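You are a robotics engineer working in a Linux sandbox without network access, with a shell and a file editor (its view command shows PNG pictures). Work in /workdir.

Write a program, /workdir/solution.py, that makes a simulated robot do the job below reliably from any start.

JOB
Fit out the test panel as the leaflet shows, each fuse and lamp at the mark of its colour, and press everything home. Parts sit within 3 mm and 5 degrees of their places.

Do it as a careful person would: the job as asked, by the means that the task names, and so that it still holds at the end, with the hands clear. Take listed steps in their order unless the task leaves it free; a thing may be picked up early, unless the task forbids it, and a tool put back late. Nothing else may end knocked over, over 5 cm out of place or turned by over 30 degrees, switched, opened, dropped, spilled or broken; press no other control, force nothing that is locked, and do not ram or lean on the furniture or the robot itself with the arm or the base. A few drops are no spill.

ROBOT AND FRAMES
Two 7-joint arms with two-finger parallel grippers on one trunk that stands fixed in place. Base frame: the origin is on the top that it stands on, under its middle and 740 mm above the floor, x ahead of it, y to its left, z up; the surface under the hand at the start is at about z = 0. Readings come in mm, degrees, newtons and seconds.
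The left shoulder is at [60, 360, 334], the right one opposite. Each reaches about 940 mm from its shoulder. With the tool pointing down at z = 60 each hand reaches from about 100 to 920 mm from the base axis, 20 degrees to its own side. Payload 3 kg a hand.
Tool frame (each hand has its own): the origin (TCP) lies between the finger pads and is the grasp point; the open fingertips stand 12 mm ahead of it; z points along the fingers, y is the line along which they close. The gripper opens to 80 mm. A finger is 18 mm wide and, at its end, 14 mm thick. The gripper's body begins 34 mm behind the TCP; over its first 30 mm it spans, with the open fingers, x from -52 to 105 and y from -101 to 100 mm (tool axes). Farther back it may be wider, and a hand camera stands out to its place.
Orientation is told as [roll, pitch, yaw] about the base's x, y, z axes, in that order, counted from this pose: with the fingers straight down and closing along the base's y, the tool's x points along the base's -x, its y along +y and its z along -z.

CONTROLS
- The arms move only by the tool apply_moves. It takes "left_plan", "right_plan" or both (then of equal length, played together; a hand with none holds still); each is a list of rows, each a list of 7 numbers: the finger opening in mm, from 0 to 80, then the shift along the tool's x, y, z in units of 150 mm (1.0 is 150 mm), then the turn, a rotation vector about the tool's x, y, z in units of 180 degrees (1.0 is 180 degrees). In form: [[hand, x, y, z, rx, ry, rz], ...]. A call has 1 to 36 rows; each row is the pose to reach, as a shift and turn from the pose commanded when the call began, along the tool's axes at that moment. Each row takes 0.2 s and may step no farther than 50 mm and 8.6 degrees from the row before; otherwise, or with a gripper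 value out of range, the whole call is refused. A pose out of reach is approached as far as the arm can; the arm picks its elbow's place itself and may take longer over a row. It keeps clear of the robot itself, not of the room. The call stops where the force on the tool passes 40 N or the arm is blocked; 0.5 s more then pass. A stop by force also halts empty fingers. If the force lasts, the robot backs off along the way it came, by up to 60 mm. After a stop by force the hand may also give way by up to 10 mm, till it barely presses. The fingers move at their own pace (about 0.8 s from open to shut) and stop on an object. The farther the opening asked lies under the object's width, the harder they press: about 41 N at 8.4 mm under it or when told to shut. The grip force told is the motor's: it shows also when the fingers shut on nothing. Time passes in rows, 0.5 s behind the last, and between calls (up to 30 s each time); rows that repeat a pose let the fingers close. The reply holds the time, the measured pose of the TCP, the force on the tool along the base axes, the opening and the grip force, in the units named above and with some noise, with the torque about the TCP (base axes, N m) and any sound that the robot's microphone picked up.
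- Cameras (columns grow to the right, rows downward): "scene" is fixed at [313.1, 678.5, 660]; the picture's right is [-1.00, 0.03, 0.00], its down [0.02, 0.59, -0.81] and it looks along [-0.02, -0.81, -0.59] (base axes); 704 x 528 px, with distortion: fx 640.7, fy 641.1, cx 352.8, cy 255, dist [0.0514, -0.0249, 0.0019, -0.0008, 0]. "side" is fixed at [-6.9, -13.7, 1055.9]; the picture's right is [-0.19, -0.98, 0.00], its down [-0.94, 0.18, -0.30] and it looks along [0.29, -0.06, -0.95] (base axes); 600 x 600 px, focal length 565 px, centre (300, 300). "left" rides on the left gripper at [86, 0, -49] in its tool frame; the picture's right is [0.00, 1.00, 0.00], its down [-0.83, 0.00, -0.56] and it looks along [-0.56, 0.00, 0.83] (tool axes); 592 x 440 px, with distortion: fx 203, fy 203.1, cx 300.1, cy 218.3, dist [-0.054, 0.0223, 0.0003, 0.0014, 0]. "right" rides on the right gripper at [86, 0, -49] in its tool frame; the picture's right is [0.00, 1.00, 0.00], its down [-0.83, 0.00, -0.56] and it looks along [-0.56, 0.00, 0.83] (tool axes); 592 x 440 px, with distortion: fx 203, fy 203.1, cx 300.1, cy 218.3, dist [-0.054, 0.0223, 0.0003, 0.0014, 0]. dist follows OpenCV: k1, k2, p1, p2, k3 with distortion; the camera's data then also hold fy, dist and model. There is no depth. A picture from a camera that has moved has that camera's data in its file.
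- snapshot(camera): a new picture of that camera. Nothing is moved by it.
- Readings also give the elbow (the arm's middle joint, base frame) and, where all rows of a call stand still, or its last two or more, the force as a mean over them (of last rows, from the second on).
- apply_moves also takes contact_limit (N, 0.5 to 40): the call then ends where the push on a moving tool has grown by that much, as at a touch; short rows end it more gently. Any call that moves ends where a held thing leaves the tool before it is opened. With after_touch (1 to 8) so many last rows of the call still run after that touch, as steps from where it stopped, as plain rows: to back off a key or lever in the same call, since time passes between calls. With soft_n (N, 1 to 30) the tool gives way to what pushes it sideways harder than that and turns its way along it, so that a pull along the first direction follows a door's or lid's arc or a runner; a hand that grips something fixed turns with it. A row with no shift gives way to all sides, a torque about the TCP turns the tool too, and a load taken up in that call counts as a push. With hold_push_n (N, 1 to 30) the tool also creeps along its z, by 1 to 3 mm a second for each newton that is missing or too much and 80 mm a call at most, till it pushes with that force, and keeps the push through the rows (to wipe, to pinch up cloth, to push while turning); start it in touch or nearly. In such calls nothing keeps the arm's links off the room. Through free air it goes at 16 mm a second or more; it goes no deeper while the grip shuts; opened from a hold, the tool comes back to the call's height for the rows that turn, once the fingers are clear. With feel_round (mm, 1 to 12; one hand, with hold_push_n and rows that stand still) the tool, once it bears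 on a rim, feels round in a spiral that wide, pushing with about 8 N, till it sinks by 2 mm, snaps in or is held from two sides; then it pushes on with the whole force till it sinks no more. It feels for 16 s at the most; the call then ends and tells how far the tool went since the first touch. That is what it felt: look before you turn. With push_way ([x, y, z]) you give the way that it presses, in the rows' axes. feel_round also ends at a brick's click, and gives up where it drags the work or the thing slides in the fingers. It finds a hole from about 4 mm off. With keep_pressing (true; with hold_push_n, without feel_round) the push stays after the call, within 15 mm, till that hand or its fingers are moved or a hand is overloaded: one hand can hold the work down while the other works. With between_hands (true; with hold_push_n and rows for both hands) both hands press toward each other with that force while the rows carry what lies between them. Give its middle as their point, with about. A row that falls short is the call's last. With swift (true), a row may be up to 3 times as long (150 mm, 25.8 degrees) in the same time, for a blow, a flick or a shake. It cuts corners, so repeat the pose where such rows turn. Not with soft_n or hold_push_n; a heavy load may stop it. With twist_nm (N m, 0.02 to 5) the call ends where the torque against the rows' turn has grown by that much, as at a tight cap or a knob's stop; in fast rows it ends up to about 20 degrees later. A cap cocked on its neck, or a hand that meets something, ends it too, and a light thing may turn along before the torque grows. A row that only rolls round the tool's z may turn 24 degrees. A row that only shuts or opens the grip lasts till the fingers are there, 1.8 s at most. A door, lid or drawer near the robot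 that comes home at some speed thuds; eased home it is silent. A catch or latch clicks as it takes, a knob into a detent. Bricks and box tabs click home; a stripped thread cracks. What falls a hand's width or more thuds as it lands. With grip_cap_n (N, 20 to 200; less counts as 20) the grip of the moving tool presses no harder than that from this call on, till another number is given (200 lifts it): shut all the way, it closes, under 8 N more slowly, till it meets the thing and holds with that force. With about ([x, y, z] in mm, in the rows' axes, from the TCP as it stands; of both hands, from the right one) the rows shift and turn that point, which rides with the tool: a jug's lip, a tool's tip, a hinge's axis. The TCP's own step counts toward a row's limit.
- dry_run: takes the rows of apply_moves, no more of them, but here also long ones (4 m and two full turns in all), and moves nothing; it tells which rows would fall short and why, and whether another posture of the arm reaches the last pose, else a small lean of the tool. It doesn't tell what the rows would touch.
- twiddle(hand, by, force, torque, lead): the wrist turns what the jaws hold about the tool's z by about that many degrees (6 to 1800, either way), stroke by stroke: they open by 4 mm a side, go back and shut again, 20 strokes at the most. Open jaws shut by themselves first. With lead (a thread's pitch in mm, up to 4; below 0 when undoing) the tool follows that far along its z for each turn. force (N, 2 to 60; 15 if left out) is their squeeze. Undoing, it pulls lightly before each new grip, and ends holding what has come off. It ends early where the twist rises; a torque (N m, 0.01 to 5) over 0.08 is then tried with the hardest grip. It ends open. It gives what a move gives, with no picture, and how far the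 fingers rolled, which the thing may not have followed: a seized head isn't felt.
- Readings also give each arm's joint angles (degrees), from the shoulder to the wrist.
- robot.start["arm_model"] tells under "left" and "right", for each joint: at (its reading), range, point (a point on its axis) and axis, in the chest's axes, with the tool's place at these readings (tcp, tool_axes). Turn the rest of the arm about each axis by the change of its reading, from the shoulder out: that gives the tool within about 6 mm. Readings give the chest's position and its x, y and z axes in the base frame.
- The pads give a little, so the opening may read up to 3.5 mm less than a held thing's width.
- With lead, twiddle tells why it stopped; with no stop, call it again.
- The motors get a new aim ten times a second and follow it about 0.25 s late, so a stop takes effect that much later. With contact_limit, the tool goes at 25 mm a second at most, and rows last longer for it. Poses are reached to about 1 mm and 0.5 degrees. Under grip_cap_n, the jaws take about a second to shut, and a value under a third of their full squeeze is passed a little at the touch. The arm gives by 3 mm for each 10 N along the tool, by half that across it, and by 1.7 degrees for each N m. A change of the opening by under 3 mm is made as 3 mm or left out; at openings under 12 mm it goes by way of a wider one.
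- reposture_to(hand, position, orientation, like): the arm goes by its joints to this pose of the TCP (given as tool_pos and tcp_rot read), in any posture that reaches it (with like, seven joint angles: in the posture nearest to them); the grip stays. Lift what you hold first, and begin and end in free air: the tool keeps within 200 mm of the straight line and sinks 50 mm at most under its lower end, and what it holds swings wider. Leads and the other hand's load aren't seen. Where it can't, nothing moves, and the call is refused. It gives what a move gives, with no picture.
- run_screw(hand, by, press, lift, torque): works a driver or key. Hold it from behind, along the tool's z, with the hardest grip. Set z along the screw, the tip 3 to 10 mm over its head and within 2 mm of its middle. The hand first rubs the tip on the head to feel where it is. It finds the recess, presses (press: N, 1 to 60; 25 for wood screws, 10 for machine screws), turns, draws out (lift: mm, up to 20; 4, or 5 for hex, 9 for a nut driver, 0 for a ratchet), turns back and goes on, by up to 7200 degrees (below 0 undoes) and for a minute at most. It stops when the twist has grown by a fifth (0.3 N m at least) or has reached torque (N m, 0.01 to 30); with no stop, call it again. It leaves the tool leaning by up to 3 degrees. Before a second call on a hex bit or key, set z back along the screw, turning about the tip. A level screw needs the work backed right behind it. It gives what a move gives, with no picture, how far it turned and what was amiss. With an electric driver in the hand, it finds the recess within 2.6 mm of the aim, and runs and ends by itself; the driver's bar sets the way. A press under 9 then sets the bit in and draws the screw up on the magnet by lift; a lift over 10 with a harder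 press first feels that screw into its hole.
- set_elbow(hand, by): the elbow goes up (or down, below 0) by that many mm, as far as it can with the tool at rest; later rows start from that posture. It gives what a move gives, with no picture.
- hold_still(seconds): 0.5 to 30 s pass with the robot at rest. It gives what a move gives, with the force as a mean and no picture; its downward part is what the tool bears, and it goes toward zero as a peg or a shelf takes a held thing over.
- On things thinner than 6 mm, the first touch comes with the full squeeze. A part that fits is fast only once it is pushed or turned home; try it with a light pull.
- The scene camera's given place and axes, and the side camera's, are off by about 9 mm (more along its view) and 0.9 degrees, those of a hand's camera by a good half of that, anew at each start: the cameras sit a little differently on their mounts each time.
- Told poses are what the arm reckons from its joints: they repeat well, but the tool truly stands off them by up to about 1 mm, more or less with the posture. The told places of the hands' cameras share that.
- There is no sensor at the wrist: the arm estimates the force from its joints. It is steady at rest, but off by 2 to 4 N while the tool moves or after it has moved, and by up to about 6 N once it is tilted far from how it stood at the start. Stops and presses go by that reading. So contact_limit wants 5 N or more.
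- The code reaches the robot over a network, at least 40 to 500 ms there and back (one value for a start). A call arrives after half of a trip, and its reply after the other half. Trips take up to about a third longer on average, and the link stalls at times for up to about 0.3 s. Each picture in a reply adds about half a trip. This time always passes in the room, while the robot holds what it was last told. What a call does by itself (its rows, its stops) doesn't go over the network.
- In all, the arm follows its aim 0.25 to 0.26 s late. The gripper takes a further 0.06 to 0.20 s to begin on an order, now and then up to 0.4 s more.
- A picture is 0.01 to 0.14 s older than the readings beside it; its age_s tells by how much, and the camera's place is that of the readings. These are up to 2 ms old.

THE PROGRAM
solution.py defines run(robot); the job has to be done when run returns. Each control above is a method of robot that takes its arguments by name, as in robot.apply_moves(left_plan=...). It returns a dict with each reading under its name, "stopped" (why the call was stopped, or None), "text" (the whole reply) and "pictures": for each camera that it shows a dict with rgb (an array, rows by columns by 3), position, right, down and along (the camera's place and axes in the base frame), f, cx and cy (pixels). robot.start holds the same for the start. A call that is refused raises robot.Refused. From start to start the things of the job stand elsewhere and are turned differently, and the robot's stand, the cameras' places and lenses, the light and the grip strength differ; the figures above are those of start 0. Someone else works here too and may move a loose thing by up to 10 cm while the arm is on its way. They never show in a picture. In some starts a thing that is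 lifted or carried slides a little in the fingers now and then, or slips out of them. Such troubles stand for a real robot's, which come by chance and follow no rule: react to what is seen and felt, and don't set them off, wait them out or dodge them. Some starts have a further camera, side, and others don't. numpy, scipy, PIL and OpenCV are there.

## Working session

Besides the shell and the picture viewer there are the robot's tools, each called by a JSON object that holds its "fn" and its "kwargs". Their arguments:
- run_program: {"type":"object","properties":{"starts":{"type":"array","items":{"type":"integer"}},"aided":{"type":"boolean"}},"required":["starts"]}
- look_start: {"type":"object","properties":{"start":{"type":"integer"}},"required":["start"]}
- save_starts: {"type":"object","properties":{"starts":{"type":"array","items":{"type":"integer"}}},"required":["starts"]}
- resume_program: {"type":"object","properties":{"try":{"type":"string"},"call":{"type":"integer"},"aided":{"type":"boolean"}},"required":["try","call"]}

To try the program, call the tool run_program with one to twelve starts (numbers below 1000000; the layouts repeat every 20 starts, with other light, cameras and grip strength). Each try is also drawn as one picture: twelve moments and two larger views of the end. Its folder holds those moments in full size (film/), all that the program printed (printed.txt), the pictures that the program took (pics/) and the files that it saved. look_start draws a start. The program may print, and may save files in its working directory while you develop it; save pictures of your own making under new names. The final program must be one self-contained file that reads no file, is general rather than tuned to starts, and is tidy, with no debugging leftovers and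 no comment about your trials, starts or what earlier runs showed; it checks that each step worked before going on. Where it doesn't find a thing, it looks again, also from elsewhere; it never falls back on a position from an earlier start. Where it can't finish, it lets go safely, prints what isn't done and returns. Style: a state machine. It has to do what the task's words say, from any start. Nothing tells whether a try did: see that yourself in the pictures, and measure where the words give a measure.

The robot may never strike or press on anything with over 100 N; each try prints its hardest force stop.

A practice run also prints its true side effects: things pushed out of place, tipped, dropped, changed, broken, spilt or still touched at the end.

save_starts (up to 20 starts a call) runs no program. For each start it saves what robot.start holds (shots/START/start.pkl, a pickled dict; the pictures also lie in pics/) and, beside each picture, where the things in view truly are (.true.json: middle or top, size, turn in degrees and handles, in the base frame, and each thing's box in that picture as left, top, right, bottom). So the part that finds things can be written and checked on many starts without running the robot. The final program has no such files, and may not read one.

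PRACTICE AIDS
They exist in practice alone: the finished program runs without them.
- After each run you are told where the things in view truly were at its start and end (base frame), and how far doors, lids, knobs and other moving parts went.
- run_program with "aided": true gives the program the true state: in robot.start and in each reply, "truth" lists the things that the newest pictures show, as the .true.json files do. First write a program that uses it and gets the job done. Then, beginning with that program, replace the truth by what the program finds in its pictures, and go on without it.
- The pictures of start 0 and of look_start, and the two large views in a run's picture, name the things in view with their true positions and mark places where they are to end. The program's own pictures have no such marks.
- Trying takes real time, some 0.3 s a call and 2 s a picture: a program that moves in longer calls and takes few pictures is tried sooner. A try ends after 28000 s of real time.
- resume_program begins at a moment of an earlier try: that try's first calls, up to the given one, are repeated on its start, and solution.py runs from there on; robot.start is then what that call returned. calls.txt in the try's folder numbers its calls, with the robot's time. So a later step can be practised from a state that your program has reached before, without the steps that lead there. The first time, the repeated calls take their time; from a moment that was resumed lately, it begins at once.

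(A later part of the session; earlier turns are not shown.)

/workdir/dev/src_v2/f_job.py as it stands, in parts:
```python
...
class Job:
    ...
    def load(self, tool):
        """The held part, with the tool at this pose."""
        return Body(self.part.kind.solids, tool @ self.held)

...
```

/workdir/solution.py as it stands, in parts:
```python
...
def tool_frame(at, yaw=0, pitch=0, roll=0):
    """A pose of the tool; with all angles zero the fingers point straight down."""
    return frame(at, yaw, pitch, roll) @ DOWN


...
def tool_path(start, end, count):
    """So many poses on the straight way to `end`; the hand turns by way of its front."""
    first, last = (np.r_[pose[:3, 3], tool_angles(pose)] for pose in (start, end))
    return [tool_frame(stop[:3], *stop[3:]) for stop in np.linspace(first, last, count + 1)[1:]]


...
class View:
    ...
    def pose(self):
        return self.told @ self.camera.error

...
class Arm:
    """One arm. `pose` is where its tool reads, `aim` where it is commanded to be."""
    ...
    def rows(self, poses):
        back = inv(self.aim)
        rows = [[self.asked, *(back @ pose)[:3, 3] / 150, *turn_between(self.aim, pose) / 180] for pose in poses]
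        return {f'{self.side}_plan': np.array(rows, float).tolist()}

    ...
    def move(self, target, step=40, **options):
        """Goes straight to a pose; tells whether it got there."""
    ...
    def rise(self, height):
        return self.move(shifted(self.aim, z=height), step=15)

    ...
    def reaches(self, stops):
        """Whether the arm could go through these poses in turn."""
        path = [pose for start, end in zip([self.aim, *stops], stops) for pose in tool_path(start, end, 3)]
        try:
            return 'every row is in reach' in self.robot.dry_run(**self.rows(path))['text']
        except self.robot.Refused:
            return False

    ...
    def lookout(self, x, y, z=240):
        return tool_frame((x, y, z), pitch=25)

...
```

```bash
cd /workdir; sed -n 1,330p src/f_job.py
```

```text
# ---------------------------------------------------------------- the job

@dataclass(eq=False)
class Part:
    kind: Kind
    seat: np.ndarray        # its home in the panel's frame
    body: Body = None       # where it is; None while it is missing
    level: bool = False     # it rests squarely on a floor of known height
    home: bool = False
    tries: int = 0
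    not_at: list = field(default_factory=list)      # places where a close look did not show it


def parts_list(marks):
    """The parts in the order of the leaflet's steps."""
    columns = list(zip(COLUMNS, marks))[::-1]
    places = [(FUSES[colour], FUSE_X, y) for y, colour in columns]
    places += [(COVER, FUSE_X, y) for y, _ in columns]
    places += [(LAMPS[colour], LAMP_X, y) for y, colour in columns]
    places += [(SMALL_CAN, CAN_X, ROWS[1]), (BIG_CAN, CAN_X, ROWS[0]), (KNOB, *KNOB_AT)]
    places += [(RELAY, RELAY_X, y) for y in ROWS]
    return [Part(kind, frame((x, y, kind.seated))) for kind, x, y in places]


class State(Enum):
    SURVEY = auto()
    NEXT_PART = auto()
    SEARCH = auto()
    PLAN = auto()
    APPROACH = auto()
    GRASP = auto()
    LIFT = auto()
    CARRY = auto()
    ALIGN = auto()
    PRESS = auto()
    RELEASE = auto()
    VERIFY = auto()
    SET_DOWN = auto()
    PUT_BACK = auto()
    DROPPED = auto()
    FIND_PANEL_AGAIN = auto()
    FINISH = auto()
    DONE = auto()


SEEN = 0.45             # least score of a sighting
MOST_TRIES = 30
REST = (370, 420)
LOOKOUTS = ([(340, 160), (380, 300), (340, 440)],
            [(450, 20), (280, 20), (280, 230), (450, 230), (450, 560), (280, 560)])
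CALIBRATION_ANGLES = ((0, 15), (-40, 15), (0, 0), (40, 15), (0, 35))


class Job:
    """The state machine. Each state is the method of its name and returns the next state."""

    def __init__(self, robot):
        self.robot = robot
        self.arms = [Arm(robot, side) for side in ('left', 'right')]
        self.panel = self.board = None
        self.parts, self.holders = [], []
        self.part = self.route = None
        self.homeward = False   # the route ends in the part's socket
        self.held = None        # the pose of the part in the tool frame, while it is in the fingers
        self.lost_near = None   # where a part has just gone missing
        self.failed = []        # picks of the part in work that went wrong
        self.seatings = 0

    def run(self):
        state = State.SURVEY
        while state is not State.DONE:
            try:
                state = getattr(self, state.name.lower())()
            except self.robot.Refused as refusal:
                print(f'A call was refused: {refusal}')
                state = State.DONE if state is State.FINISH else State.FINISH

    # ------------------------------------------------------------ what is known

    def others(self, but=None):
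        """The panel's fittings and all parts but the one in work, or but the given one."""
        return [self.panel] + [part.body for part in self.parts if part.body and part is not (but or self.part)]

    def floors(self):
        return [self.board, Body([PLATE], self.panel.pose)]

    def obstacles(self):
        """The things to keep off; beyond the board's far edge the leaflet's slope counts as solid."""
        far = self.board.points[:, 0].max()
        slope = [box(far + 525 + 0.55 * z, 0, 0, z + 20, 1000, 1700) for z in range(0, 260, 20)]
        return self.floors() + self.others() + self.holders + [Body(slope, np.eye(4))]

    def load(self, tool):
        """The held part, with the tool at this pose."""
        return Body(self.part.kind.solids, tool @ self.held)

    def seat(self):
        return self.panel.pose @ self.part.seat

    def goal(self):
        """Where the held part is to go; a socket is taken where it was last seen."""
        if not self.homeward:
            return self.route.goal
        turn = heading((inv(self.seat()) @ self.route.goal)[:3, 0])
        return self.seat() @ frame(yaw=15 * round(turn / 15))

    def goal_tool(self):
        return self.goal() @ inv(self.held)

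    def off_seat(self, body):
        """How far a part is beside its home and above it, and by how many degrees it is turned."""
        local = inv(self.seat()) @ body.pose
        shift = placed(local, body.solids[0].middle) - body.solids[0].middle
        period = self.part.kind.period
        turn = abs(wrapped(heading(local[:3, 0]), period)) if period else 0
        return norm(shift[:2]), shift[2], max(tilt_of(local), turn)

    def move_panel(self, pose):
        for part in self.parts:
            if part.home:
                part.body.pose = pose @ inv(self.panel.pose) @ part.body.pose
        self.panel = Body(self.panel.solids, pose)

    def put_on_record(self, part, body):
        """Notes where a part is; if it rests squarely on a floor, its height and tilt are taken from that."""
        kind, body = part.kind, part.kind.unspun(body)
        part.body, part.level = body, False
        ground = Relief(self.floors()).under(body.middle)
        for stance, raised in product(kind.stances, (kind.raised, 0)):
            axis = 0 if abs(stance[2, 0]) < 0.5 else 2
            yaw = heading(body.pose[:3, axis]) - heading(stance[:3, axis])
            level = Body(body.solids, frame((0, 0, ground + raised), yaw) @ stance)
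            level.pose = shifted(level.pose, *(body.middle - level.middle)[:2])
            if norm(turn_between(level.pose, body.pose)) < 7 and abs(level.middle[2] - body.middle[2]) < 2.5:
                part.body, part.level = level, True
                return

    def lose(self, part):
        part.not_at.append(part.body.middle)
        self.lost_near, part.body = part.body.middle, None

    def free_spots(self):
        """Places on the board to set a part down at, as (cost, point); the roomier, the cheaper."""
        top = self.board.points[:, 2].max()
        relief = Relief(self.obstacles())
        half = np.ptp(BOARD.points[:, :2], axis=0) / 2 - 35
        grid = [BOARD.middle + (x, y, 0) for x, y in product(*map(np.linspace, -half, half, (9, 25)))]
        grid = placed(self.board.pose, grid) * (1, 1, 0) + (0, 0, top)
        room = sum(relief.under(grid, margin) < top + 1 for margin in range(10, 101, 10))
        costs = np.where(room > 3, 6 * (10 - room) + 0.04 * norm(grid - self.part.body.middle, axis=1), np.inf)
        spots = []
        while len(spots) < 14 and costs.min() < np.inf:
            spots.append((costs.min(), grid[costs.argmin()]))
            costs[norm(grid - spots[-1][1], axis=1) < 50] = np.inf
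        return spots

    def goal_choices(self):
        """Lists of goals, as (cost, pose), each with whether it is the home. The later lists are detours:
        to stand a fallen part up, or first to bring it to where, and turn it so that, this can be done."""
        kind, body = self.part.kind, self.part.body
        tilt = tilt_of(body.pose)
        if tilt < 45 and kind.period:
            yield True, [(0, self.seat() @ frame(yaw=yaw)) for yaw in range(0, 360, kind.period)]
        elif tilt < 45:
            yield True, [(0.1 * abs(yaw), self.seat() @ frame(yaw=yaw)) for yaw in ROUND]
        spots = self.free_spots()
        if tilt < 135:
            yield False, [(cost + 0.3 * abs(wrapped(yaw, kind.period or 15)), frame(spot, yaw))
                          for (cost, spot), yaw in product(spots, ROUND)]
        lying = [stance for stance in kind.stances if 45 < tilt_of(stance) < 135]
        if tilt < 135:
            lying = sorted(lying, key=lambda stance: -stance[2, :3] @ body.pose[2, :3])[:1]
        if tilt >= 45:
            yield False, [(cost + 0.3 * abs(yaw) + 100 * (norm(spot - body.middle) < 40),
                           frame(spot, 180 + yaw - heading(stance[:3, 2])) @ stance)
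                          for (cost, spot), stance, yaw in product(spots, lying, range(-90, 91, 15))]

    # ------------------------------------------------------------ moving about

    def use(self, arm):
        """Makes an arm the working one, after parking the other."""
        if arm is not self.arm:
            self.park()
            self.arm = arm

    def park(self):
        self.go(self.arm.lookout(REST[0], self.arm.sign * REST[1]))

    def travel(self, target, rise_only=False):
        """Goes to above a pose, high enough to clear all that is known, with room for a load to slide."""
        arm, part = self.arm, self.part
        height, bodies = target[2, 3], []
        if self.panel:
            bodies = self.obstacles() + ([part.body] if part and part.body and self.held is None else [])
        relief = Relief(bodies)
        for pose in [arm.aim] + tool_path(arm.aim, target, int(norm((target - arm.aim)[:3, 3]) / 15) + 16):
            height = max(height, pose[2, 3] + 12 - relief.gap(hand_at(pose, max(arm.asked, arm.opening)), 10))
            if self.held is not None:
                height = max(height, pose[2, 3] + 26 - relief.gap(self.load(pose).points, 25))
        if height > arm.aim[2, 3] + 3 and not arm.move(shifted(arm.aim, z=height - arm.aim[2, 3]), step=30):
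            return False
        return rise_only or arm.move(shifted(target, z=height - target[2, 3]))

    def go(self, target):
        return self.travel(target) and (self.arm.pose[2, 3] < target[2, 3] + 5 or self.arm.move(target))

    def let_go(self):
        arm = self.arm
        body, self.held = self.load(arm.pose), None
        arm.set_fingers(arm.opening + SPARE_AT_PLACE)
        arm.rise(35)
        return body

    def look_around(self, stations):
        """Pictures of both hands, each from these stations on its own side."""
        views = []
        for arm in sorted(self.arms, key=lambda arm: arm is not self.arm):
            self.use(arm)
            arm.asked = 80
            for x, y in stations:
                self.go(arm.lookout(x, arm.sign * y))
                views.append(arm.look())
        return views

    def look_over(self, point, height):
        """Pictures of the working hand from three sides of a point."""
        views = []
        for x, y in ((40, -60), (90, 0), (40, 60)):
            self.go(self.arm.lookout(np.clip(point[0] + x, 290, 470), point[1] + y, height))
            views.append(self.arm.look())
        return views

    # ------------------------------------------------------------ looking

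    def spot_missing(self, views, area, fallen):
        """Searches the pictures for all missing parts, between the lowest and the highest (x, y) of the area."""
        floor, sightings = Relief(self.floors()), []
        missing = [part for part in self.parts if not part.body]
        known = [self.panel] + [part.body for part in self.parts if part.body]
        for kind in dict.fromkeys(part.kind for part in missing):
            stances = kind.stances if fallen else [frame((0, 0, kind.raised))]
            not_at = [point for part in missing if part.kind is kind for point in part.not_at]
            for score, body in find_part(kind, views, stances, area, floor.under, known):
                if score > SEEN:
                    sightings.append((score - 0.1 * sum(norm(body.middle - point) < 8 for point in not_at), kind, body))
        for _, kind, body in sorted(sightings, key=lambda entry: -entry[0]):
            part = next((part for part in missing if part.kind is kind and not part.body), None)
            if part and all(norm(body.middle - other.body.middle) > 18 for other in self.parts if other.body):
                self.put_on_record(part, body)

    def check_neighbours(self, view):
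        """Counts as missing the waiting parts that this picture should show well, but does not."""
        for part in self.parts:
            if part.body and part.level and not part.home and part is not self.part:
                others = self.others(but=part)
                points = part.body.points
                if norm(part.body.middle - view.pose[:3, 3]) < 260 and view.shows(points, others[1:]).mean() > 0.9:
                    score, body = sighting(part.kind, part.body, [view], others, 3, loose=False)
                    if score < 0.7 * SEEN or norm(body.middle - part.body.middle) > 6:
                        self.lose(part)

    def follow(self, views, slack):
        """Finds the part in work again in close pictures; tells how far it was off, or None if it is not there."""
        part, others = self.part, self.others()
        before = part.body
        score, body = sighting(part.kind, before, views, others, slack, loose=len(views) > 1)
        if score < 0.7 and slack > 1:
            stance = shifted(before.pose, *-before.pose[:2, 3])
            area = (before.middle[:2] - 120, before.middle[:2] + 120)
            for rival, elsewhere in find_part(part.kind, views, [stance], area, lambda points: 0, others)[:1]:
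                if rival > score + 0.08:
                    score, body = rival, elsewhere
        if score < (SEEN if slack > 1 else 0.7 * SEEN):
            return None
        part.body = body
        return norm(body.middle - before.middle)

    def measure_held(self, view):
        """Measures how the part sits in the fingers now; tells whether the picture bears that out.

        A slide straight down is tried first; only if that fits badly may the part have shifted and swung too.
        """
        solids, expected = self.part.kind.solids, view.tool @ self.held
        contrast = Contrast(solids, [view], ())
        pivot = frame(view.tool[:3, 3], tool_angles(view.tool)[0])

        def best_of(guesses, spread):
            fits = []
            for slide, swing in guesses:
                guess = Body(solids, nudged(expected, np.array([0, 0, -slide, 0, swing, 0.0]), pivot))
                body, support = fit_pose([view], guess, spread, (), (2.5, 1.5), pivot)
                score = (contrast(body, [view])[0] + 2 * support) / (3 * self.part.kind.plain)
                fits.append((score - 0.04 * bool(slide or swing), body))
            return max(fits, key=lambda fit: fit[0])

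        score, body = best_of(product(range(-6, 25, 2), [0]), (0.1, 1, 2, 0.2, 0.3, 0.4))
        if score < 0.7:
            loose_score, loose = best_of(product(range(-6, 25, 6), range(-40, 41, 8)), (2, 1, 2, 1, 5, 1))
            if loose_score > score + 0.1:
                score, body = loose_score, loose
        if score > 0.7 * SEEN:
            self.held = inv(view.tool) @ body.pose
        return score > 0.7 * SEEN

    def measure_panel(self, view, part):
        """Corrects the panel's place by its fittings around the socket in work; tells whether they are there."""
        blockers, fits = self.others()[1:] + [part], []
        for x, y in product((0, -2.5, 2.5), repeat=2):
            guess = Body(self.panel.solids, shifted(self.panel.pose, x, y))
            panel, support = fit_pose([view], guess, (1.5, 1.5, 0.15, 0.01, 0.01, 0.3), blockers,
                                      pivot=frame(self.seat()[:3, 3]), within=130)
            fits.append((support - 0.03 * bool(x or y), panel))
        support, panel = max(fits, key=lambda fit: fit[0])
        if support > 0.55:
            self.move_panel(panel.pose)
        return support > 0.4

    def calibrate_camera(self, arm):
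        self.use(arm)
        for distance in (175, 200):
            views = []
            for yaw, pitch in CALIBRATION_ANGLES:
                tool = tool_frame(self.panel.pose[:3, 3], yaw, pitch)
                aim = arm.camera.seat[:3, 3] + distance * np.array([-0.25, 0, 0.97])
                self.go(tool @ frame(-aim))
                views.append(arm.look())
            panel, support = calibrate(arm.camera, views, self.panel)
```

```bash
cd /workdir; sed -n 331,624p src/f_job.py
```

```text
            if support > 0.65:
                self.move_panel(frame(panel.pose[:3, 3], heading(panel.pose[:3, 0])))
                return True
        return False

    def board_area(self, margin):
        corners = self.board.points[:, :2]
        return corners.min(0) - margin, corners.max(0) + (min(margin, 20), margin)

    # ------------------------------------------------------------ states: finding things

    def survey(self):
        """Finds the panel, calibrates both hand cameras on it, and finds the parts."""
        for arm in self.arms:
            arm.rise(max(0, 280 - arm.pose[2, 3]))
            arm.move(arm.lookout(REST[0], arm.sign * REST[1], arm.pose[2, 3]))
        views, found = [], None
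        for stations in LOOKOUTS:
            views += self.look_around(stations)
            for arm in self.arms:
                pixels = np.vstack([view.rgb.reshape(-1, 3) for view in views if view.camera is arm.camera])
                arm.camera.white = pixels[pixels[:, 2] >= np.percentile(pixels[:, 2], 97)].mean(0)
            if found := find_panel(views):
                break
        if not found:
            print('The panel was not found.')
            return State.FINISH
        panel, marks = found
        self.panel = Body(panel.solids, frame((*panel.pose[:2, 3], PANEL_TOP), heading(panel.pose[:3, 0])))
        self.board = Body([BOARD], self.panel.pose)
        self.parts = parts_list(marks)
        for arm in sorted(self.arms, key=lambda arm: arm is not self.arm):
            if not self.calibrate_camera(arm):
                print(f'The {arm.side} camera could not be calibrated.')
                return State.FINISH
        for view in views:
            view.maps.clear()
        self.board.pose = self.panel.pose
        self.spot_missing(views, self.board_area(0), fallen=False)
        self.holders = [Body(part.kind.holder, part.body.pose)
                        for part in self.parts if part.level and part.kind.holder]
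        return State.NEXT_PART

    def next_part(self):
        self.part = next((part for part in self.parts if not part.home), None)
        self.failed.clear()
        return State.PLAN if self.part else State.FINISH

    def search(self):
        """Looks for missing parts: near where one was lost, then from more and more places."""
        near, self.lost_near = self.lost_near, None
        if near is not None:
            self.use(min(self.arms, key=lambda arm: norm(near[:2] - arm.shoulder) - 250 * (arm is self.arm)))
            self.arm.asked = 80
            views = self.look_over(near, 170)
            self.check_neighbours(views[1])
            self.lost_near = None
            self.spot_missing(views, (near[:2] - 170, near[:2] + 170), fallen=True)
        for stations, margin in zip(LOOKOUTS, (100, 300)):
            if not all(part.body for part in self.parts):
                self.spot_missing(self.look_around(stations), self.board_area(margin), fallen=True)
        if self.part.body:
            return State.PLAN
        print(f'The {self.part.kind.name} was not found.')
        return State.FINISH

    def find_panel_again(self):
        """The panel is not where it was: finds it from above, with the part still in hand."""
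        self.part.tries += 1
        back = inv(self.panel.pose)
        fitted = [Body(part.kind.solids, back @ part.body.pose) for part in self.parts if part.home]
        found = find_panel(self.look_over(placed(self.panel.pose, (MARK_X, COLUMNS[1], 0)), 220), fitted)
        if found:
            pose = found[0].pose
            self.move_panel(frame((*pose[:2, 3], self.panel.pose[2, 3]), heading(pose[:3, 0])))
        if self.arm.opening < 5:
            return State.DROPPED
        return State.CARRY if self.part.tries < MOST_TRIES else State.PUT_BACK

    # ------------------------------------------------------------ states: taking a part

    def plan(self):
        part = self.part
        part.tries += 1
        if part.tries > MOST_TRIES:
            return State.FINISH
        if not part.body or self.lost_near is not None:
            return State.SEARCH
        relief = Relief(self.obstacles())
        for self.homeward, goals in self.goal_choices():
            self.route = goals and find_route(self.arms, part.kind, part.body, goals, relief, self.failed)
            if self.route:
                self.use(self.route.arm)
                return State.APPROACH
        print(f'No way was found to take the {part.kind.name}; looking at it again.')
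        self.lost_near, part.body = part.body.middle, None
        part.tries += 5
        return State.PLAN

    def pick_failed(self):
        self.failed.append((self.arm, self.part.body.pose @ self.route.grip))
        return State.PLAN

    def approach(self):
        """Hovers over the part and looks, until it is seen where the hand expects it."""
        arm, part = self.arm, self.part
        planned = part.body
        arm.asked = min(self.route.width + SPARE_AT_PICK, 80)
        for _ in range(12):
            pick = part.body.pose @ self.route.grip
            yaw, pitch, _ = tool_angles(pick)
            hover = tool_frame(pick[:3, 3] + (0, 0, 30), yaw, max(pitch, 5))
            views = []
            for side in (0,) if part.level else (-25, 25):
                self.travel(hover @ frame((0, side, 0)))
                views.append(arm.look())
            off = self.follow(views, slack=3)
            self.check_neighbours(views[0])
            if off is None:
                self.lose(part)
            if self.lost_near is not None:
                return State.PLAN
            if not part.level:
                self.put_on_record(part, part.body)
            if norm(part.body.middle - planned.middle) > 5 or norm(turn_between(part.body.pose, planned.pose)) > 6:
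                self.put_on_record(part, part.body)
                return State.PLAN
            if off < 1.5:
                return State.GRASP
        return State.PLAN

    def grasp(self):
        arm, part, route = self.arm, self.part, self.route
        target = part.body.pose @ route.grip
        if not self.travel(shifted(target, z=30)):
            return self.pick_failed()
        height = arm.aim[2, 3]
        arrived = arm.feel(target, limit=10)
        off = self.follow([arm.look()], slack=0.7) if arrived else None
        if off is not None and off < 2:
            arm.set_fingers(0)
            if -4 < arm.opening - route.width < 2.5:
                self.held = inv(arm.pose) @ part.body.pose
                self.held[1, 3] -= placed(self.held, part.body.solids[0].middle)[1]
                self.seatings = 0
                beside, above, turn = self.off_seat(part.body)
                started = self.homeward and beside < 2 and above < part.kind.entry and turn < 8
                return State.PRESS if started else State.LIFT
            arm.set_fingers(route.width + SPARE_AT_PICK)
        arm.rise(height - arm.aim[2, 3])
        return self.pick_failed()

    def lift(self):
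        arm = self.arm
        if not arm.feel(shifted(arm.aim, z=18), step=4.5, limit=9) and arm.stopped and arm.opening > 5:
            beside, above, _ = self.off_seat(self.load(arm.pose))
            if self.homeward and beside < 5 and above < self.part.kind.entry:
                return State.PRESS
        if arm.opening > 5:
            self.travel(self.goal_tool(), rise_only=True)
        return self.grip_trouble(arm.look()) or State.CARRY

    def grip_trouble(self, view):
        """The state to go on with if the part is no longer held in a known way; else None."""
        if self.arm.opening < 5:
            return State.DROPPED
        return None if self.measure_held(view) else State.PUT_BACK

    def carry(self):
        arm = self.arm
        for _ in range(3):
            if self.travel(shifted(self.goal_tool(), z=self.part.kind.entry)):
                return State.ALIGN if self.homeward else State.SET_DOWN
            if trouble := self.grip_trouble(arm.look()):
                return trouble
        self.pick_failed()
        return State.PUT_BACK

    # ------------------------------------------------------------ states: fitting it

    def align(self):
        """Lowers the part to just over its socket, measuring both in the same pictures."""
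        arm = self.arm
        for _ in range(6):
            view = arm.look()
            if trouble := self.grip_trouble(view):
                return trouble
            if not self.measure_panel(view, self.load(view.tool)):
                return State.FIND_PANEL_AGAIN
            hover = shifted(self.goal_tool(), z=self.part.kind.entry + 5)
            miss = (hover - arm.aim)[:3, 3]
            there = norm(miss[:2]) < 1.5 and abs(miss[2]) < 3
            if not there and (norm(miss[:2]) > 2 or miss[2] > 0):
                arm.feel(shifted(hover, z=max(0, -miss[2])))
            if arm.feel(hover) and there:
                break
            if arm.stopped and arm.opening > 5:
                arm.rise(8)
        return State.PRESS

    def press(self):
        """Pushes the part in until it is at its depth and, if it is of that sort, has clicked."""
        arm, kind = self.arm, self.part.kind
        arm.clicks = 0
        self.seatings += 1
        arm.feel(shifted(self.goal_tool(), z=-1), step=2.5, limit=6)
        for attempt in range(3):
            if arm.opening < 5:
                return State.DROPPED
            arm.push_down(min(kind.push + 3 * attempt, 30), 14, soft_n=3)
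            _, above, _ = self.off_seat(self.load(arm.pose))
            arm.ease()
            if above < 1 and (arm.clicks or not kind.clicks or attempt):
                return State.RELEASE
            if above > 2 and not arm.clicks and attempt < 2:
                arm.rise(3)
                arm.push_down(kind.push, 3, feel_round=3)
        if arm.clicks or self.seatings >= 3:
            return State.RELEASE
        if arm.feel(shifted(self.goal_tool(), z=kind.entry + 8), limit=12) or arm.opening < 5:
            return State.ALIGN
        return State.RELEASE

    def release(self):
        self.part.body, self.part.level = self.let_go(), False
        return State.VERIFY

    def verify(self):
        part, view = self.part, self.arm.look()
        self.measure_panel(view, part.body)
        home = Body(part.kind.solids, self.goal())
        body, support = fit_pose([view], home, (0.4, 0.4, 2, 1, 3, 2), self.others(), (3, 2, 1.5))
        beside, above, turn = self.off_seat(body)
        part.home = support > 0.45 and beside < 2.5 and above < 2.5 and turn < 4.5
        if part.home:
            part.body = home
        return State.NEXT_PART if part.home else State.PLAN

    # ------------------------------------------------------------ states: mending and ending

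    def lower_until_it_rests(self):
        """Sets the held part down on what is under it, and notes it there."""
        arm = self.arm
        relief = Relief(self.obstacles())
        load = self.load(arm.aim).points
        arm.feel(shifted(arm.aim, z=-8 - relief.gap(load, 0)), step=3, limit=6)
        self.failed.clear()
        self.put_on_record(self.part, self.let_go())

    def set_down(self):
        """Ends a detour: the part is left on the board, to be taken anew."""
        arm = self.arm
        for height in (15, None):
            if trouble := self.grip_trouble(arm.look()):
                return trouble
            if height:
                arm.feel(shifted(self.goal_tool(), z=height))
        self.lower_until_it_rests()
        return State.PLAN

    def put_back(self):
        """Takes a part that is not held well back to where it came from."""
        failed = list(self.failed)
        self.travel(self.part.body.pose @ self.route.grip)
        if self.arm.opening < 5:
            return State.DROPPED
        self.lower_until_it_rests()
        self.failed = failed
        return State.PLAN

    def dropped(self):
        self.lost_near = self.arm.pose[:3, 3]
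        self.held = self.part.body = None
        self.part.not_at.clear()
        self.failed.clear()
        self.arm.rise(40)
        return State.PLAN

    def finish(self):
        """Sets down what is held, clears the hand, and says what is not done."""
        if self.held is not None:
            self.arm.rise(10)
            self.lower_until_it_rests()
        self.park()
        missing = [part.kind.name for part in self.parts if not part.home]
        if missing or not self.parts:
            print('Not done:', ', '.join(missing) or 'no part was fitted')
        else:
            print('All parts are fitted and pressed home.')
        return State.DONE


def run(robot):
    Job(robot).run()
```

```bash
cd /workdir; cat dev/harness.py dev/inj.py dev/ed.py dev/lg.sh dev/r.py dev/kin.py; ls dev
```

```text
# ======== development harness (not part of the final program)
import pickle, time, traceback, sys
np.set_printoptions(precision=1, suppress=True, linewidth=200)
LOG, TXT = [], []
def log(*a): TXT.append(' '.join(f'{x:.2f}' if isinstance(x,(float,np.floating)) else str(x) for x in a))
def six(T): return np.r_[T[:3,3],Rotation.from_matrix(T[:3,:3]).as_rotvec(degrees=True)]
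def tool6(T): return np.r_[T[:3,3],tool_angles(T)]
NOW={'state':'','t':0,'n':0,'truth':None}
class Spy:
    def __init__(s,robot): s._r=robot; s.start=robot.start; s.Refused=robot.Refused
    def __getattr__(s,name):
        def call(**kw):
            r=(name=='apply_moves' and HOOK and HOOK(s._r,kw)) or getattr(s._r,name)(**kw); NOW['n']+=1; NOW['t']=r.get('t',NOW['t']); NOW['truth']=r.get('truth',NOW['truth'])
            if name=='apply_moves':
                side='left' if 'left_plan' in kw else 'right'; NOW['read']=r
                ex=[l for l in r['text'].split('\n') if not l.startswith(('t:','left_','right_','chest','right joints','left joints'))]
                log('     mv',NOW['n'],side[0],len(kw[side+'_plan']),{k:v for k,v in kw.items() if 'plan' not in k and k!='push_way'} or '',np.array(r[side+'_tool_pos']),np.array(r[side+'_tcp_rot']),'F',np.array(r[side+'_contact_force']),'w',r[side+'_opening'],'J',np.array(r[side+'_joint angles']).round().astype(int),' | '.join(ex)[:160])
            elif name=='dry_run': log('     dry',r['text'][:100].replace('\n',' '))
            elif name=='snapshot':
                LOG.append((NOW['state'],dict(pictures=r['pictures'],read=NOW.get('read'),n=NOW['n'],truth=r.get('truth'),job=snap(NOW.get('job'))))); log('     pic',len(LOG)-1)
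            return r
        return call
HOOK=None
def snap(j):
    if j is None or j.panel is None: return None
    return dict(board=j.board.pose,holders=[(k,h.pose) for h in j.holders for k,p in enumerate(j.parts) if p.kind.holder is h.solids],panel=j.panel.pose,marks=[q.colour for q in j.panel.solids if q.colour in COLOURS and q.traced],held=j.held,side=j.arm.side,
      parts=[(p.body and p.body.pose,p.level,p.home) for p in j.parts],part=j.parts.index(j.part) if j.part else None,
      cams={a.side:(a.camera.seat,a.camera.error,a.camera.white) for a in j.arms},opening=j.arm.opening)
def wrap(cls,name,after):
    f=getattr(cls,name)
    def g(self,*a,**k):
        r=f(self,*a,**k); after(self,r,*a); return r
    setattr(cls,name,g)
_fit=fit_pose
def fit_pose(*a,**k):
    r=_fit(*a,**k); NOW['sup']=r[1]; return r
_sight=sighting
def sighting(*a,**k):
    r=_sight(*a,**k); NOW['score']=r[0]; return r
wrap(Job,'follow',lambda s,r,v:log('   follow',r,six(s.part.body.pose),'score',NOW['score'],'level',s.part.level))
wrap(Job,'measure_held',lambda s,r,v:log('   held',r,six(frame(yaw=-tool_angles(v.tool)[0])@shifted(v.tool,*-v.tool[:3,3])@s.held)))
wrap(Job,'measure_panel',lambda s,r,v,p:log('   panel',r,six(s.panel.pose)[[0,1,2,5]],'seat',s.seat()[:3,3]))
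wrap(Job,'off_seat',lambda s,r,b:log('   off_seat',np.array(r),'sup',NOW['sup']))
wrap(Job,'put_on_record',lambda s,r,p,b:PATH and p is s.part and 'approach' not in NOW['state'] and PATH[-1].append(('',f"({b.middle[0]:.0f},{b.middle[1]:.0f},{b.middle[2]:.0f} t{tilt_of(b.pose):.0f}{'' if p.level else '~'})")))
wrap(Job,'put_on_record',lambda s,r,p,b:log('   found',p.kind.name,b.middle,'tilt',round(tilt_of(b.pose)),'head',round(heading(b.pose[:3,2 if tilt_of(b.pose)>45 else 0])),p.level))
wrap(Job,'lose',lambda s,r,p:(log('   lose',p.kind.name,NOW['score']),PATH[-1].append(('','!'))))
_route=find_route
def find_route(arms,kind,body,goals,*a):
    n=NOW['n']; r=_route(arms,kind,body,goals,*a)
    log('   route',len(goals),'dry',NOW['n']-n,r and (r.arm.side,r.width,tool6(body.pose@r.grip),tool6(r.goal@r.grip))); return r
wrap(Job,'calibrate_camera',lambda s,r,a:log('   cal',a.side,r,six(a.camera.error),six(s.panel.pose),a.camera.white))
PATH=[]
def _state(name):
    f=getattr(Job,name)
    def g(self):
        NOW['state']=f"{self.part.kind.name if self.part else ''} {name}"; NOW['job']=self; t=time.process_time()
        log('##',NOW['state'],'t',NOW['t'],'call',NOW['n'])
        if name=='next_part': PATH.append([])
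        elif PATH: PATH[-1].append((self.part.kind.name if self.part else '',name))
        r=f(self); log('   cpu',time.process_time()-t)
        if STOP and STOP(self,name,r): return State.DONE
        return r
    setattr(Job,name,g)
STOP=None
for _s in State:
    if _s is not State.DONE: _state(_s.name.lower())
VERBOSE=130
LET=dict(plan='P',search='S',approach='A',grasp='G',lift='L',carry='C',align='a',press='p',release='r',verify='v',set_down='D',put_back='B',dropped='X',find_panel_again='F',finish='Z')
NORMAL='plan approach grasp lift carry align press release verify'.split()
def run(robot):
    LOG.append(('start',robot.start))
    try: Job(Spy(robot)).run()
    except Exception: print(traceback.format_exc()[-900:])
    for p in PATH:
        if p and [n for _,n in p] not in (NORMAL,['finish']):
            t=p[0][0]+': '+''.join(LET.get(n,n) for _,n in p).replace('PAGLC','+').replace('aprv','=')
            log('PATH',t); print(t if len(t)<VERBOSE else t[:VERBOSE-20]+'...'+t[-17:])
    open('log.txt','w').write('\n'.join(TXT)+'\n'); pickle.dump(LOG,open('log.pkl','wb'))

# ======== drop injection (development only)
import random
WHICH=range(14); LIFT_SHARE=0.6
INJ={'rng':None,'plan':{},'done':set()}
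def HOOK(robot,kw):
    j=NOW['job']
    if INJ['rng'] is None: INJ['rng']=random.Random(int(sum(robot.start['pictures']['left']['rgb'][::7,::7].ravel().astype(int))))
    if j.part is None or j.held is None: return None
    k=j.parts.index(j.part); rng=INJ['rng']
    if k in INJ['done'] or k not in WHICH: return None
    when=INJ['plan'].setdefault(k,'lift' if rng.random()<LIFT_SHARE else 'carry')
    if not NOW['state'].endswith(when) or 'contact_limit' in kw: return None
    INJ['done'].add(k)
    key=[n for n in kw if n.endswith('_plan')][0]; rows=kw[key]
    n=rng.randint(1,max(1,len(rows)-1)); w=min(80,j.arm.opening+4)
    new=[list(r) for r in rows[:n]]+[list(rows[min(n+i,len(rows)-1)]) for i in range(2)]
    new[n-1][0]=new[n][0]=new[n+1][0]=w
    robot.apply_moves(**{key:new})
    r=dict(robot.apply_moves(**{key:[[0,0,0,0,0,0,0]]*3})); r['stopped']='injected'; log('   INJECT',when,n,len(rows))
    return r
_fin=Job.finish
def finish(self):
    if self.part and not self.part.home:
        log('   GIVEUP'); PATH[-1].append(('','GIVEUP')); self.part.home=True
        if self.held is not None: self.lower_until_it_rests()
        if self.part.body is None: self.part.body=Body(self.part.kind.solids,frame((0,800,0)))
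        return State.NEXT_PART
    return _fin(self)
Job.finish=finish
MOST_TRIES=16
def sub(f,a,b):
    s=open(f).read(); assert s.count(a)==1,(f,s.count(a),a); open(f,'w').write(s.replace(a,b))
A,B,C,D,E,F=('/workdir/src/'+n+'.py' for n in 'a_geom b_models c_view d_find e_arm f_job'.split())
H='/workdir/dev/harness.py'
#!/bin/bash
# lg.sh run 'pattern' nth count
f=$(ls -d /workdir/runs/$1*)/log.txt
n=$(grep -n -E "$2" $f | sed -n "${3:-1}p" | cut -d: -f1)
tail -n +$n $f | grep -v -E "^ +(cpu|dry)" | sed -E "s/ J \[[^]]*\]//; s/stopped in row ([0-9]+) \([a-z]+ hand\): the force on the tool changed.*/TOUCH\1/; s/\{'contact_limit': ([0-9]+)\}/c\1/; s/'hold_push_n': /push/; s/'soft_n': /s/; s/ +/ /g; s/ call [0-9]+//; s/\[ /[/g; s/\.00//; s/np.float64//g; s/array//g" | awk '/^ pic/{p=$2; next} /^ (held|follow|panel)/{print p":"$0; next} {print}' | cut -c1-${5:-150} | head -${4:-40}
import pickle,glob,sys,time,types
exec(''.join(open(f).read() for f in sorted(glob.glob('/workdir/src/*.py'))))
np.set_printoptions(precision=2,suppress=True,linewidth=170)
_L={}
def logof(run):
    if run not in _L: _L[run]=pickle.load(open(glob.glob(f'/workdir/runs/{run}*/log.pkl')[0] if '_' not in run else f'/workdir/runs/{run}/log.pkl','rb'))
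    return _L[run]
def restore(run,i):
    tag,r=logof(run)[i]; s=r['job']; j=Job.__new__(Job)
    side,p=list(r['pictures'].items())[0]
    j.panel=Body(fittings(s['marks']),s['panel']); j.parts=parts_list(s['marks']); j.holders=[Body(j.parts[k].kind.holder,p) for k,p in s.get('holders',[])]; j.board=Body([BOARD],s.get('board',s['panel'])); j.lost_near=None; j.failed=[]
    for q,(pose,level,home) in zip(j.parts,s['parts']): q.body=None if pose is None else Body(q.kind.solids,pose); q.home=home; q.body and setattr(q.body,"level",level)
    j.part=None if s['part'] is None else j.parts[s['part']]; j.held=s['held']
    j.arm=types.SimpleNamespace(opening=s['opening'],side=side)
    v=View(p,Camera(*s['cams'][side]),s['opening']); v.raw=p['rgb']; v.tag=tag; v.i=i; v.truth=r.get('truth')
    return j,v
def tags(run,*words): return [i for i,(t,r) in enumerate(logof(run)) if all(w in t for w in words) and r.get('job')]
def draw(v,bodies,others=(),size=400,pad=10,centre=None,r=None,gap=2.5,text=''):
    u=[v.project(placed(b.pose,outline(v,b,others,gap).points)) for b in bodies];u=np.vstack(u)
    c=(u.min(0)+u.max(0))/2 if centre is None else np.array(centre);r=r or np.ptp(u,axis=0).max()/2+pad;sc=size/(2*r)
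    A=np.array([[-sc,0,size/2+sc*c[0]],[0,-sc,size/2+sc*c[1]]])
    im=cv2.warpAffine(v.raw[...,::-1].copy(),A,(size,size),flags=cv2.INTER_CUBIC)
    for q in u@A[:,:2].T+A[:,2]: cv2.rectangle(im,(int(q[0]),int(q[1])),(int(q[0])+1,int(q[1])+1),(0,255,0),-1)
    cv2.putText(im,f'{v.i} {text}',(3,12),0,0.45,(255,255,255),1)
    return im
def sheet(ims,n=4,f='/workdir/pics/a.png'):
    ims=list(ims);ims+=[ims[0]*0]*(-len(ims)%n)
    cv2.imwrite(f,np.vstack([np.hstack(ims[i:i+n]) for i in range(0,len(ims),n)]))
def six(T): return np.r_[T[:3,3],Rotation.from_matrix(T[:3,:3]).as_rotvec(degrees=True)]
import numpy as np, pickle
from scipy.spatial.transform import Rotation as Rot
from scipy.optimize import least_squares
DOWN=np.diag([-1.,1,-1])
def rot(r=0,p=0,y=0): return Rot.from_euler('xyz',[r,p,y],degrees=True).as_matrix()@DOWN
st=pickle.load(open('/workdir/shots/0/start.pkl','rb'))
def fk(side,q,pts=False):
    m=st['arm_model'][side]
    R=np.eye(3);t=np.zeros(3);P=[]
    for i in range(7):
        a=np.array(m['axis'][i]);a/=np.linalg.norm(a);p=np.array(m['point'][i])
        P.append(R@p+t+[0,0,334])
        Ri=Rot.from_rotvec(a*np.radians(q[i]-m['at'][i])).as_matrix()
        t=t+R@(p-Ri@p);R=R@Ri
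    out=R@np.array(m['tcp'])+t+[0,0,334], R@np.array(m['tool_axes']).T
    return out+(np.array(P),) if pts else out
def ik(side,p,R,q0,margin=0,w=0.0):
    m=st['arm_model'][side];rg=np.array(m['range'])
    def f(q):
        pp,RR=fk(side,q)
        return np.r_[pp-p,Rot.from_matrix(R.T@RR).as_rotvec()*200,w*(q-q0)]
    s=least_squares(f,np.clip(q0,rg[:,0]+margin+.01,rg[:,1]-margin-.01),bounds=(rg[:,0]+margin,rg[:,1]-margin),max_nfev=100)
    return s.x,np.linalg.norm(s.fun[:6])
if __name__=='__main__':
    print(fk('right',[40.4, -65.2, -62.6, 173.8, -60.2, 68.2, 34.5]))
    rng=np.random.default_rng(0)
    for p,pitch in [((235,-355,55),0),((235,-435,55),0),((235,-355,55),15),((235,-355,55),25),((235,-355,110),25),((325,-355,60),0),((225,-235,80),0),((225,-235,80),25)]:
        print(p,pitch)
        sols=[]
        for k in range(25):
            rg=np.array(st['arm_model']['right']['range'])
            q,e=ik('right',np.array(p),rot(0,pitch,0),rng.uniform(rg[:,0],rg[:,1]) if k else np.array([0,0,0,150,0,30,0.]),margin=2)
            if e<0.5: sols.append(q)
        for q in sols[:6]: print('   ',q.round(0),fk('right',q,True)[2][[3,4]].round(0).tolist())
ba.py
base.py
base2.py
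build.sh
cal0.pkl
cal10.pkl
e1.py
e2.py
e3.py
e4.py
e5.py
e6.py
e7.py
e8.py
ed.py
ef.py
harness.py
inj.py
k2.py
kin.py
lg.sh
m1.py
r.py
show.py
src_v2
srch.py
t.py
t1.py
t2.py
t3.py
t4.py
t5.py
t6.py
u1.py
u2.py
u3.py
u4.py
u5.py
u6.py
v1.py
v2.py
vt.py
w1.py
w2.py
w3.py
w4.py
w5.py
w6.py
w7.py
x1.py
x2.py
```

View /workdir/start0/pics/000_side.png

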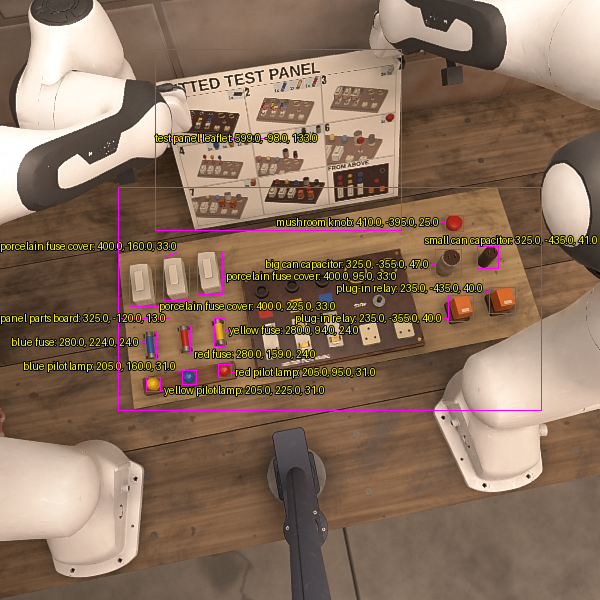

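View /workdir/start0/pics/000_scene.png

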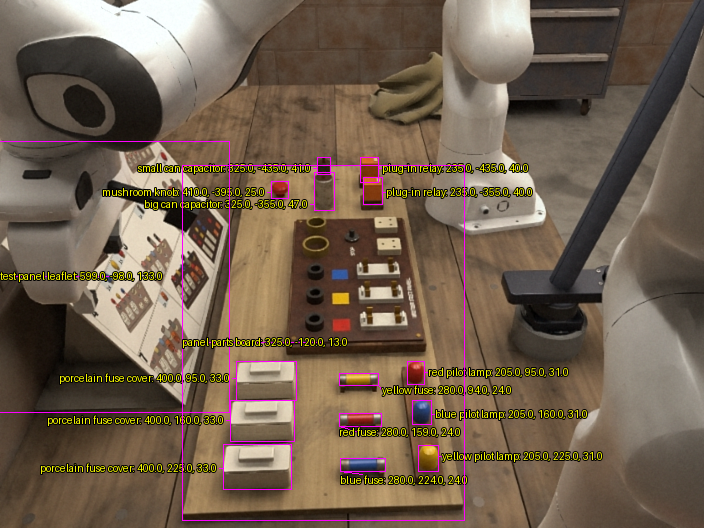

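```bash
cd /workdir; ls shots; cat > dev/y1.py <<'E'
import pickle,glob,cv2,numpy as np,json
ims=[]
for d in sorted(glob.glob('shots/*'),key=lambda s:int(s.split('/')[1])):
    st=pickle.load(open(d+'/start.pkl','rb'))
    acc=np.zeros((200,450,3),np.float32); 
    for cam in ('scene','side'):
        if cam not in st['pictures']: continue
        p=st['pictures'][cam]
        X,Y=np.meshgrid(np.linspace(750,-50,200),np.linspace(900,-900,450),indexing='ij')
        P=np.stack([X,Y,0*X],-1)-p['position']
        z=P@p['along']; u=P@p['right']/z*p['f']+p['cx']; v=P@p['down']/z*p['f']+p['cy']
        u[z<0]=-9
        im=cv2.remap(p['rgb'],u.astype('f'),v.astype('f'),cv2.INTER_LINEAR)
        m=(acc.sum(-1)==0); acc[m]=im[m]
    im=acc.astype('uint8')[...,::-1].copy(); cv2.putText(im,d[6:],(3,14),0,.5,(255,255,255)); ims.append(im)
    names=set()
    for f in glob.glob(d+'/pics/*.true.json'):
        t=json.load(open(f)); t=t if isinstance(t,list) else t.get('things',t)
        for o in t:
            n=o['name'] if isinstance(o,dict) else o
            if not any(w in n for w in 'fuse lamp relay capacitor knob panel'.split()): names.add(str((n,o.get('middle') if isinstance(o,dict) else '')))
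    print(d,names)
ims=ims[:18]; ims+=[ims[0]*0]*(-len(ims)%3)
cv2.imwrite('pics/a.png',np.vstack([np.hstack(ims[i:i+3]) for i in range(0,len(ims),3)]))
E
python dev/y1.py
```

```text
0
1
10
11
12
13
14
15
16
17
18
19
2
3
4
5
6
7
8
9
shots/0 set()
shots/1 set()
shots/2 set()
shots/3 set()
shots/4 set()
shots/5 set()
shots/6 set()
shots/7 set()
shots/8 set()
shots/9 set()
shots/10 set()
shots/11 set()
shots/12 set()
shots/13 set()
shots/14 set()
shots/15 set()
shots/16 set()
shots/17 set()
shots/18 set()
shots/19 set()
```

View /workdir/pics/a.png

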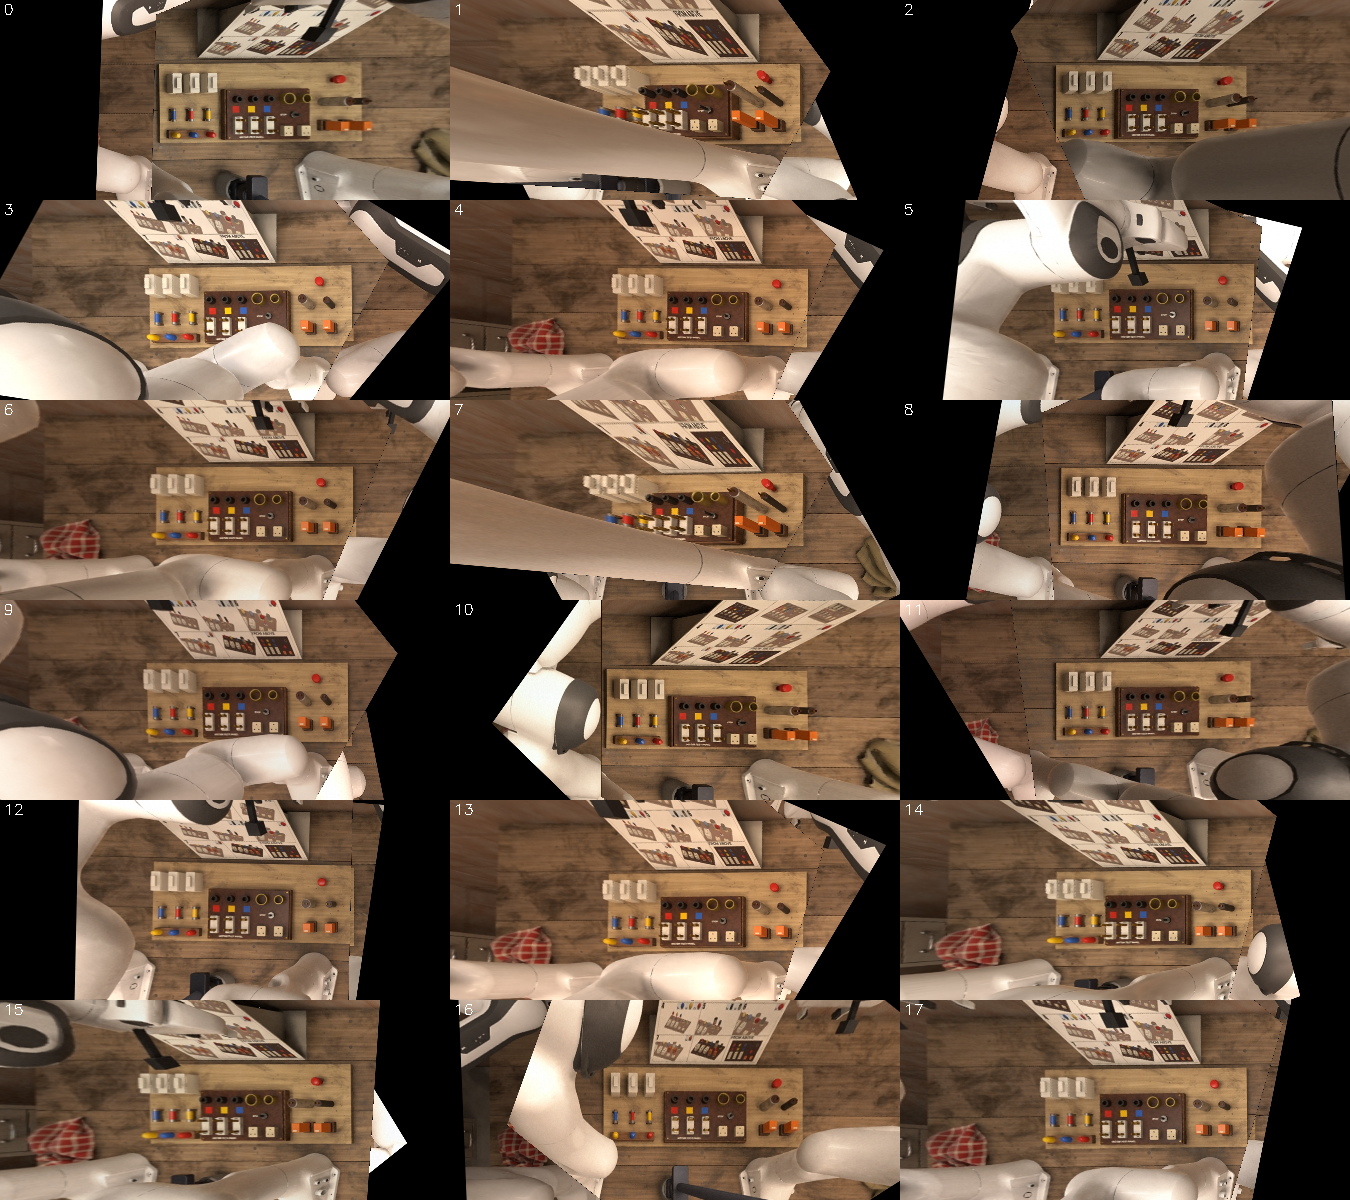

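```bash
cd /workdir; cat > dev/probe1.py <<'E'

def run(robot):
    arms=[Arm(robot,s) for s in ('left','right')]
    for a in arms:
        a.rise(max(0,280-a.pose[2,3])); a.move(a.lookout(370,a.sign*420,a.pose[2,3])); a.move(a.lookout(370,a.sign*420))
    r=robot.hold_still(seconds=0.5); print(r['left_joint angles'],r['right_joint angles'])
    out=[]
    for a,spots in ((arms[0],[(400,380,35),(450,240,47),(330,130,47)]),(arms[1],[(420,-620,35),(420,-300,47)])):
        for s in spots:
            out.append(f'{a.side} {s}')
            for pitch in (-40,-25,40,55,65):
                out.append(f'{pitch:4d} '+''.join('#' if a.reaches([tool_frame(np.add(s,(0,0,80)),y,pitch),tool_frame(s,y,pitch)]) else '.' for y in range(-150,151,15)))
    print('\n'.join(out))
    a=arms[0]
    print(robot.dry_run(**a.rows(tool_path(a.aim,tool_frame((400,380,35),0,65),3)))['text'])
    a.move(tool_frame((330,130,240),120,50)); 
    try:
        q=robot.reposture_to(hand='left',position=[370,420,240],orientation=[0,25,0],like=list(r['left_joint angles'])); print(q['text'])
    except robot.Refused as e: print('refused',e)
    print(robot.start['arm_model']['left']['range'])
E
cat src/[a-e]*.py dev/probe1.py > solution.py
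```

```text
(no output)
```

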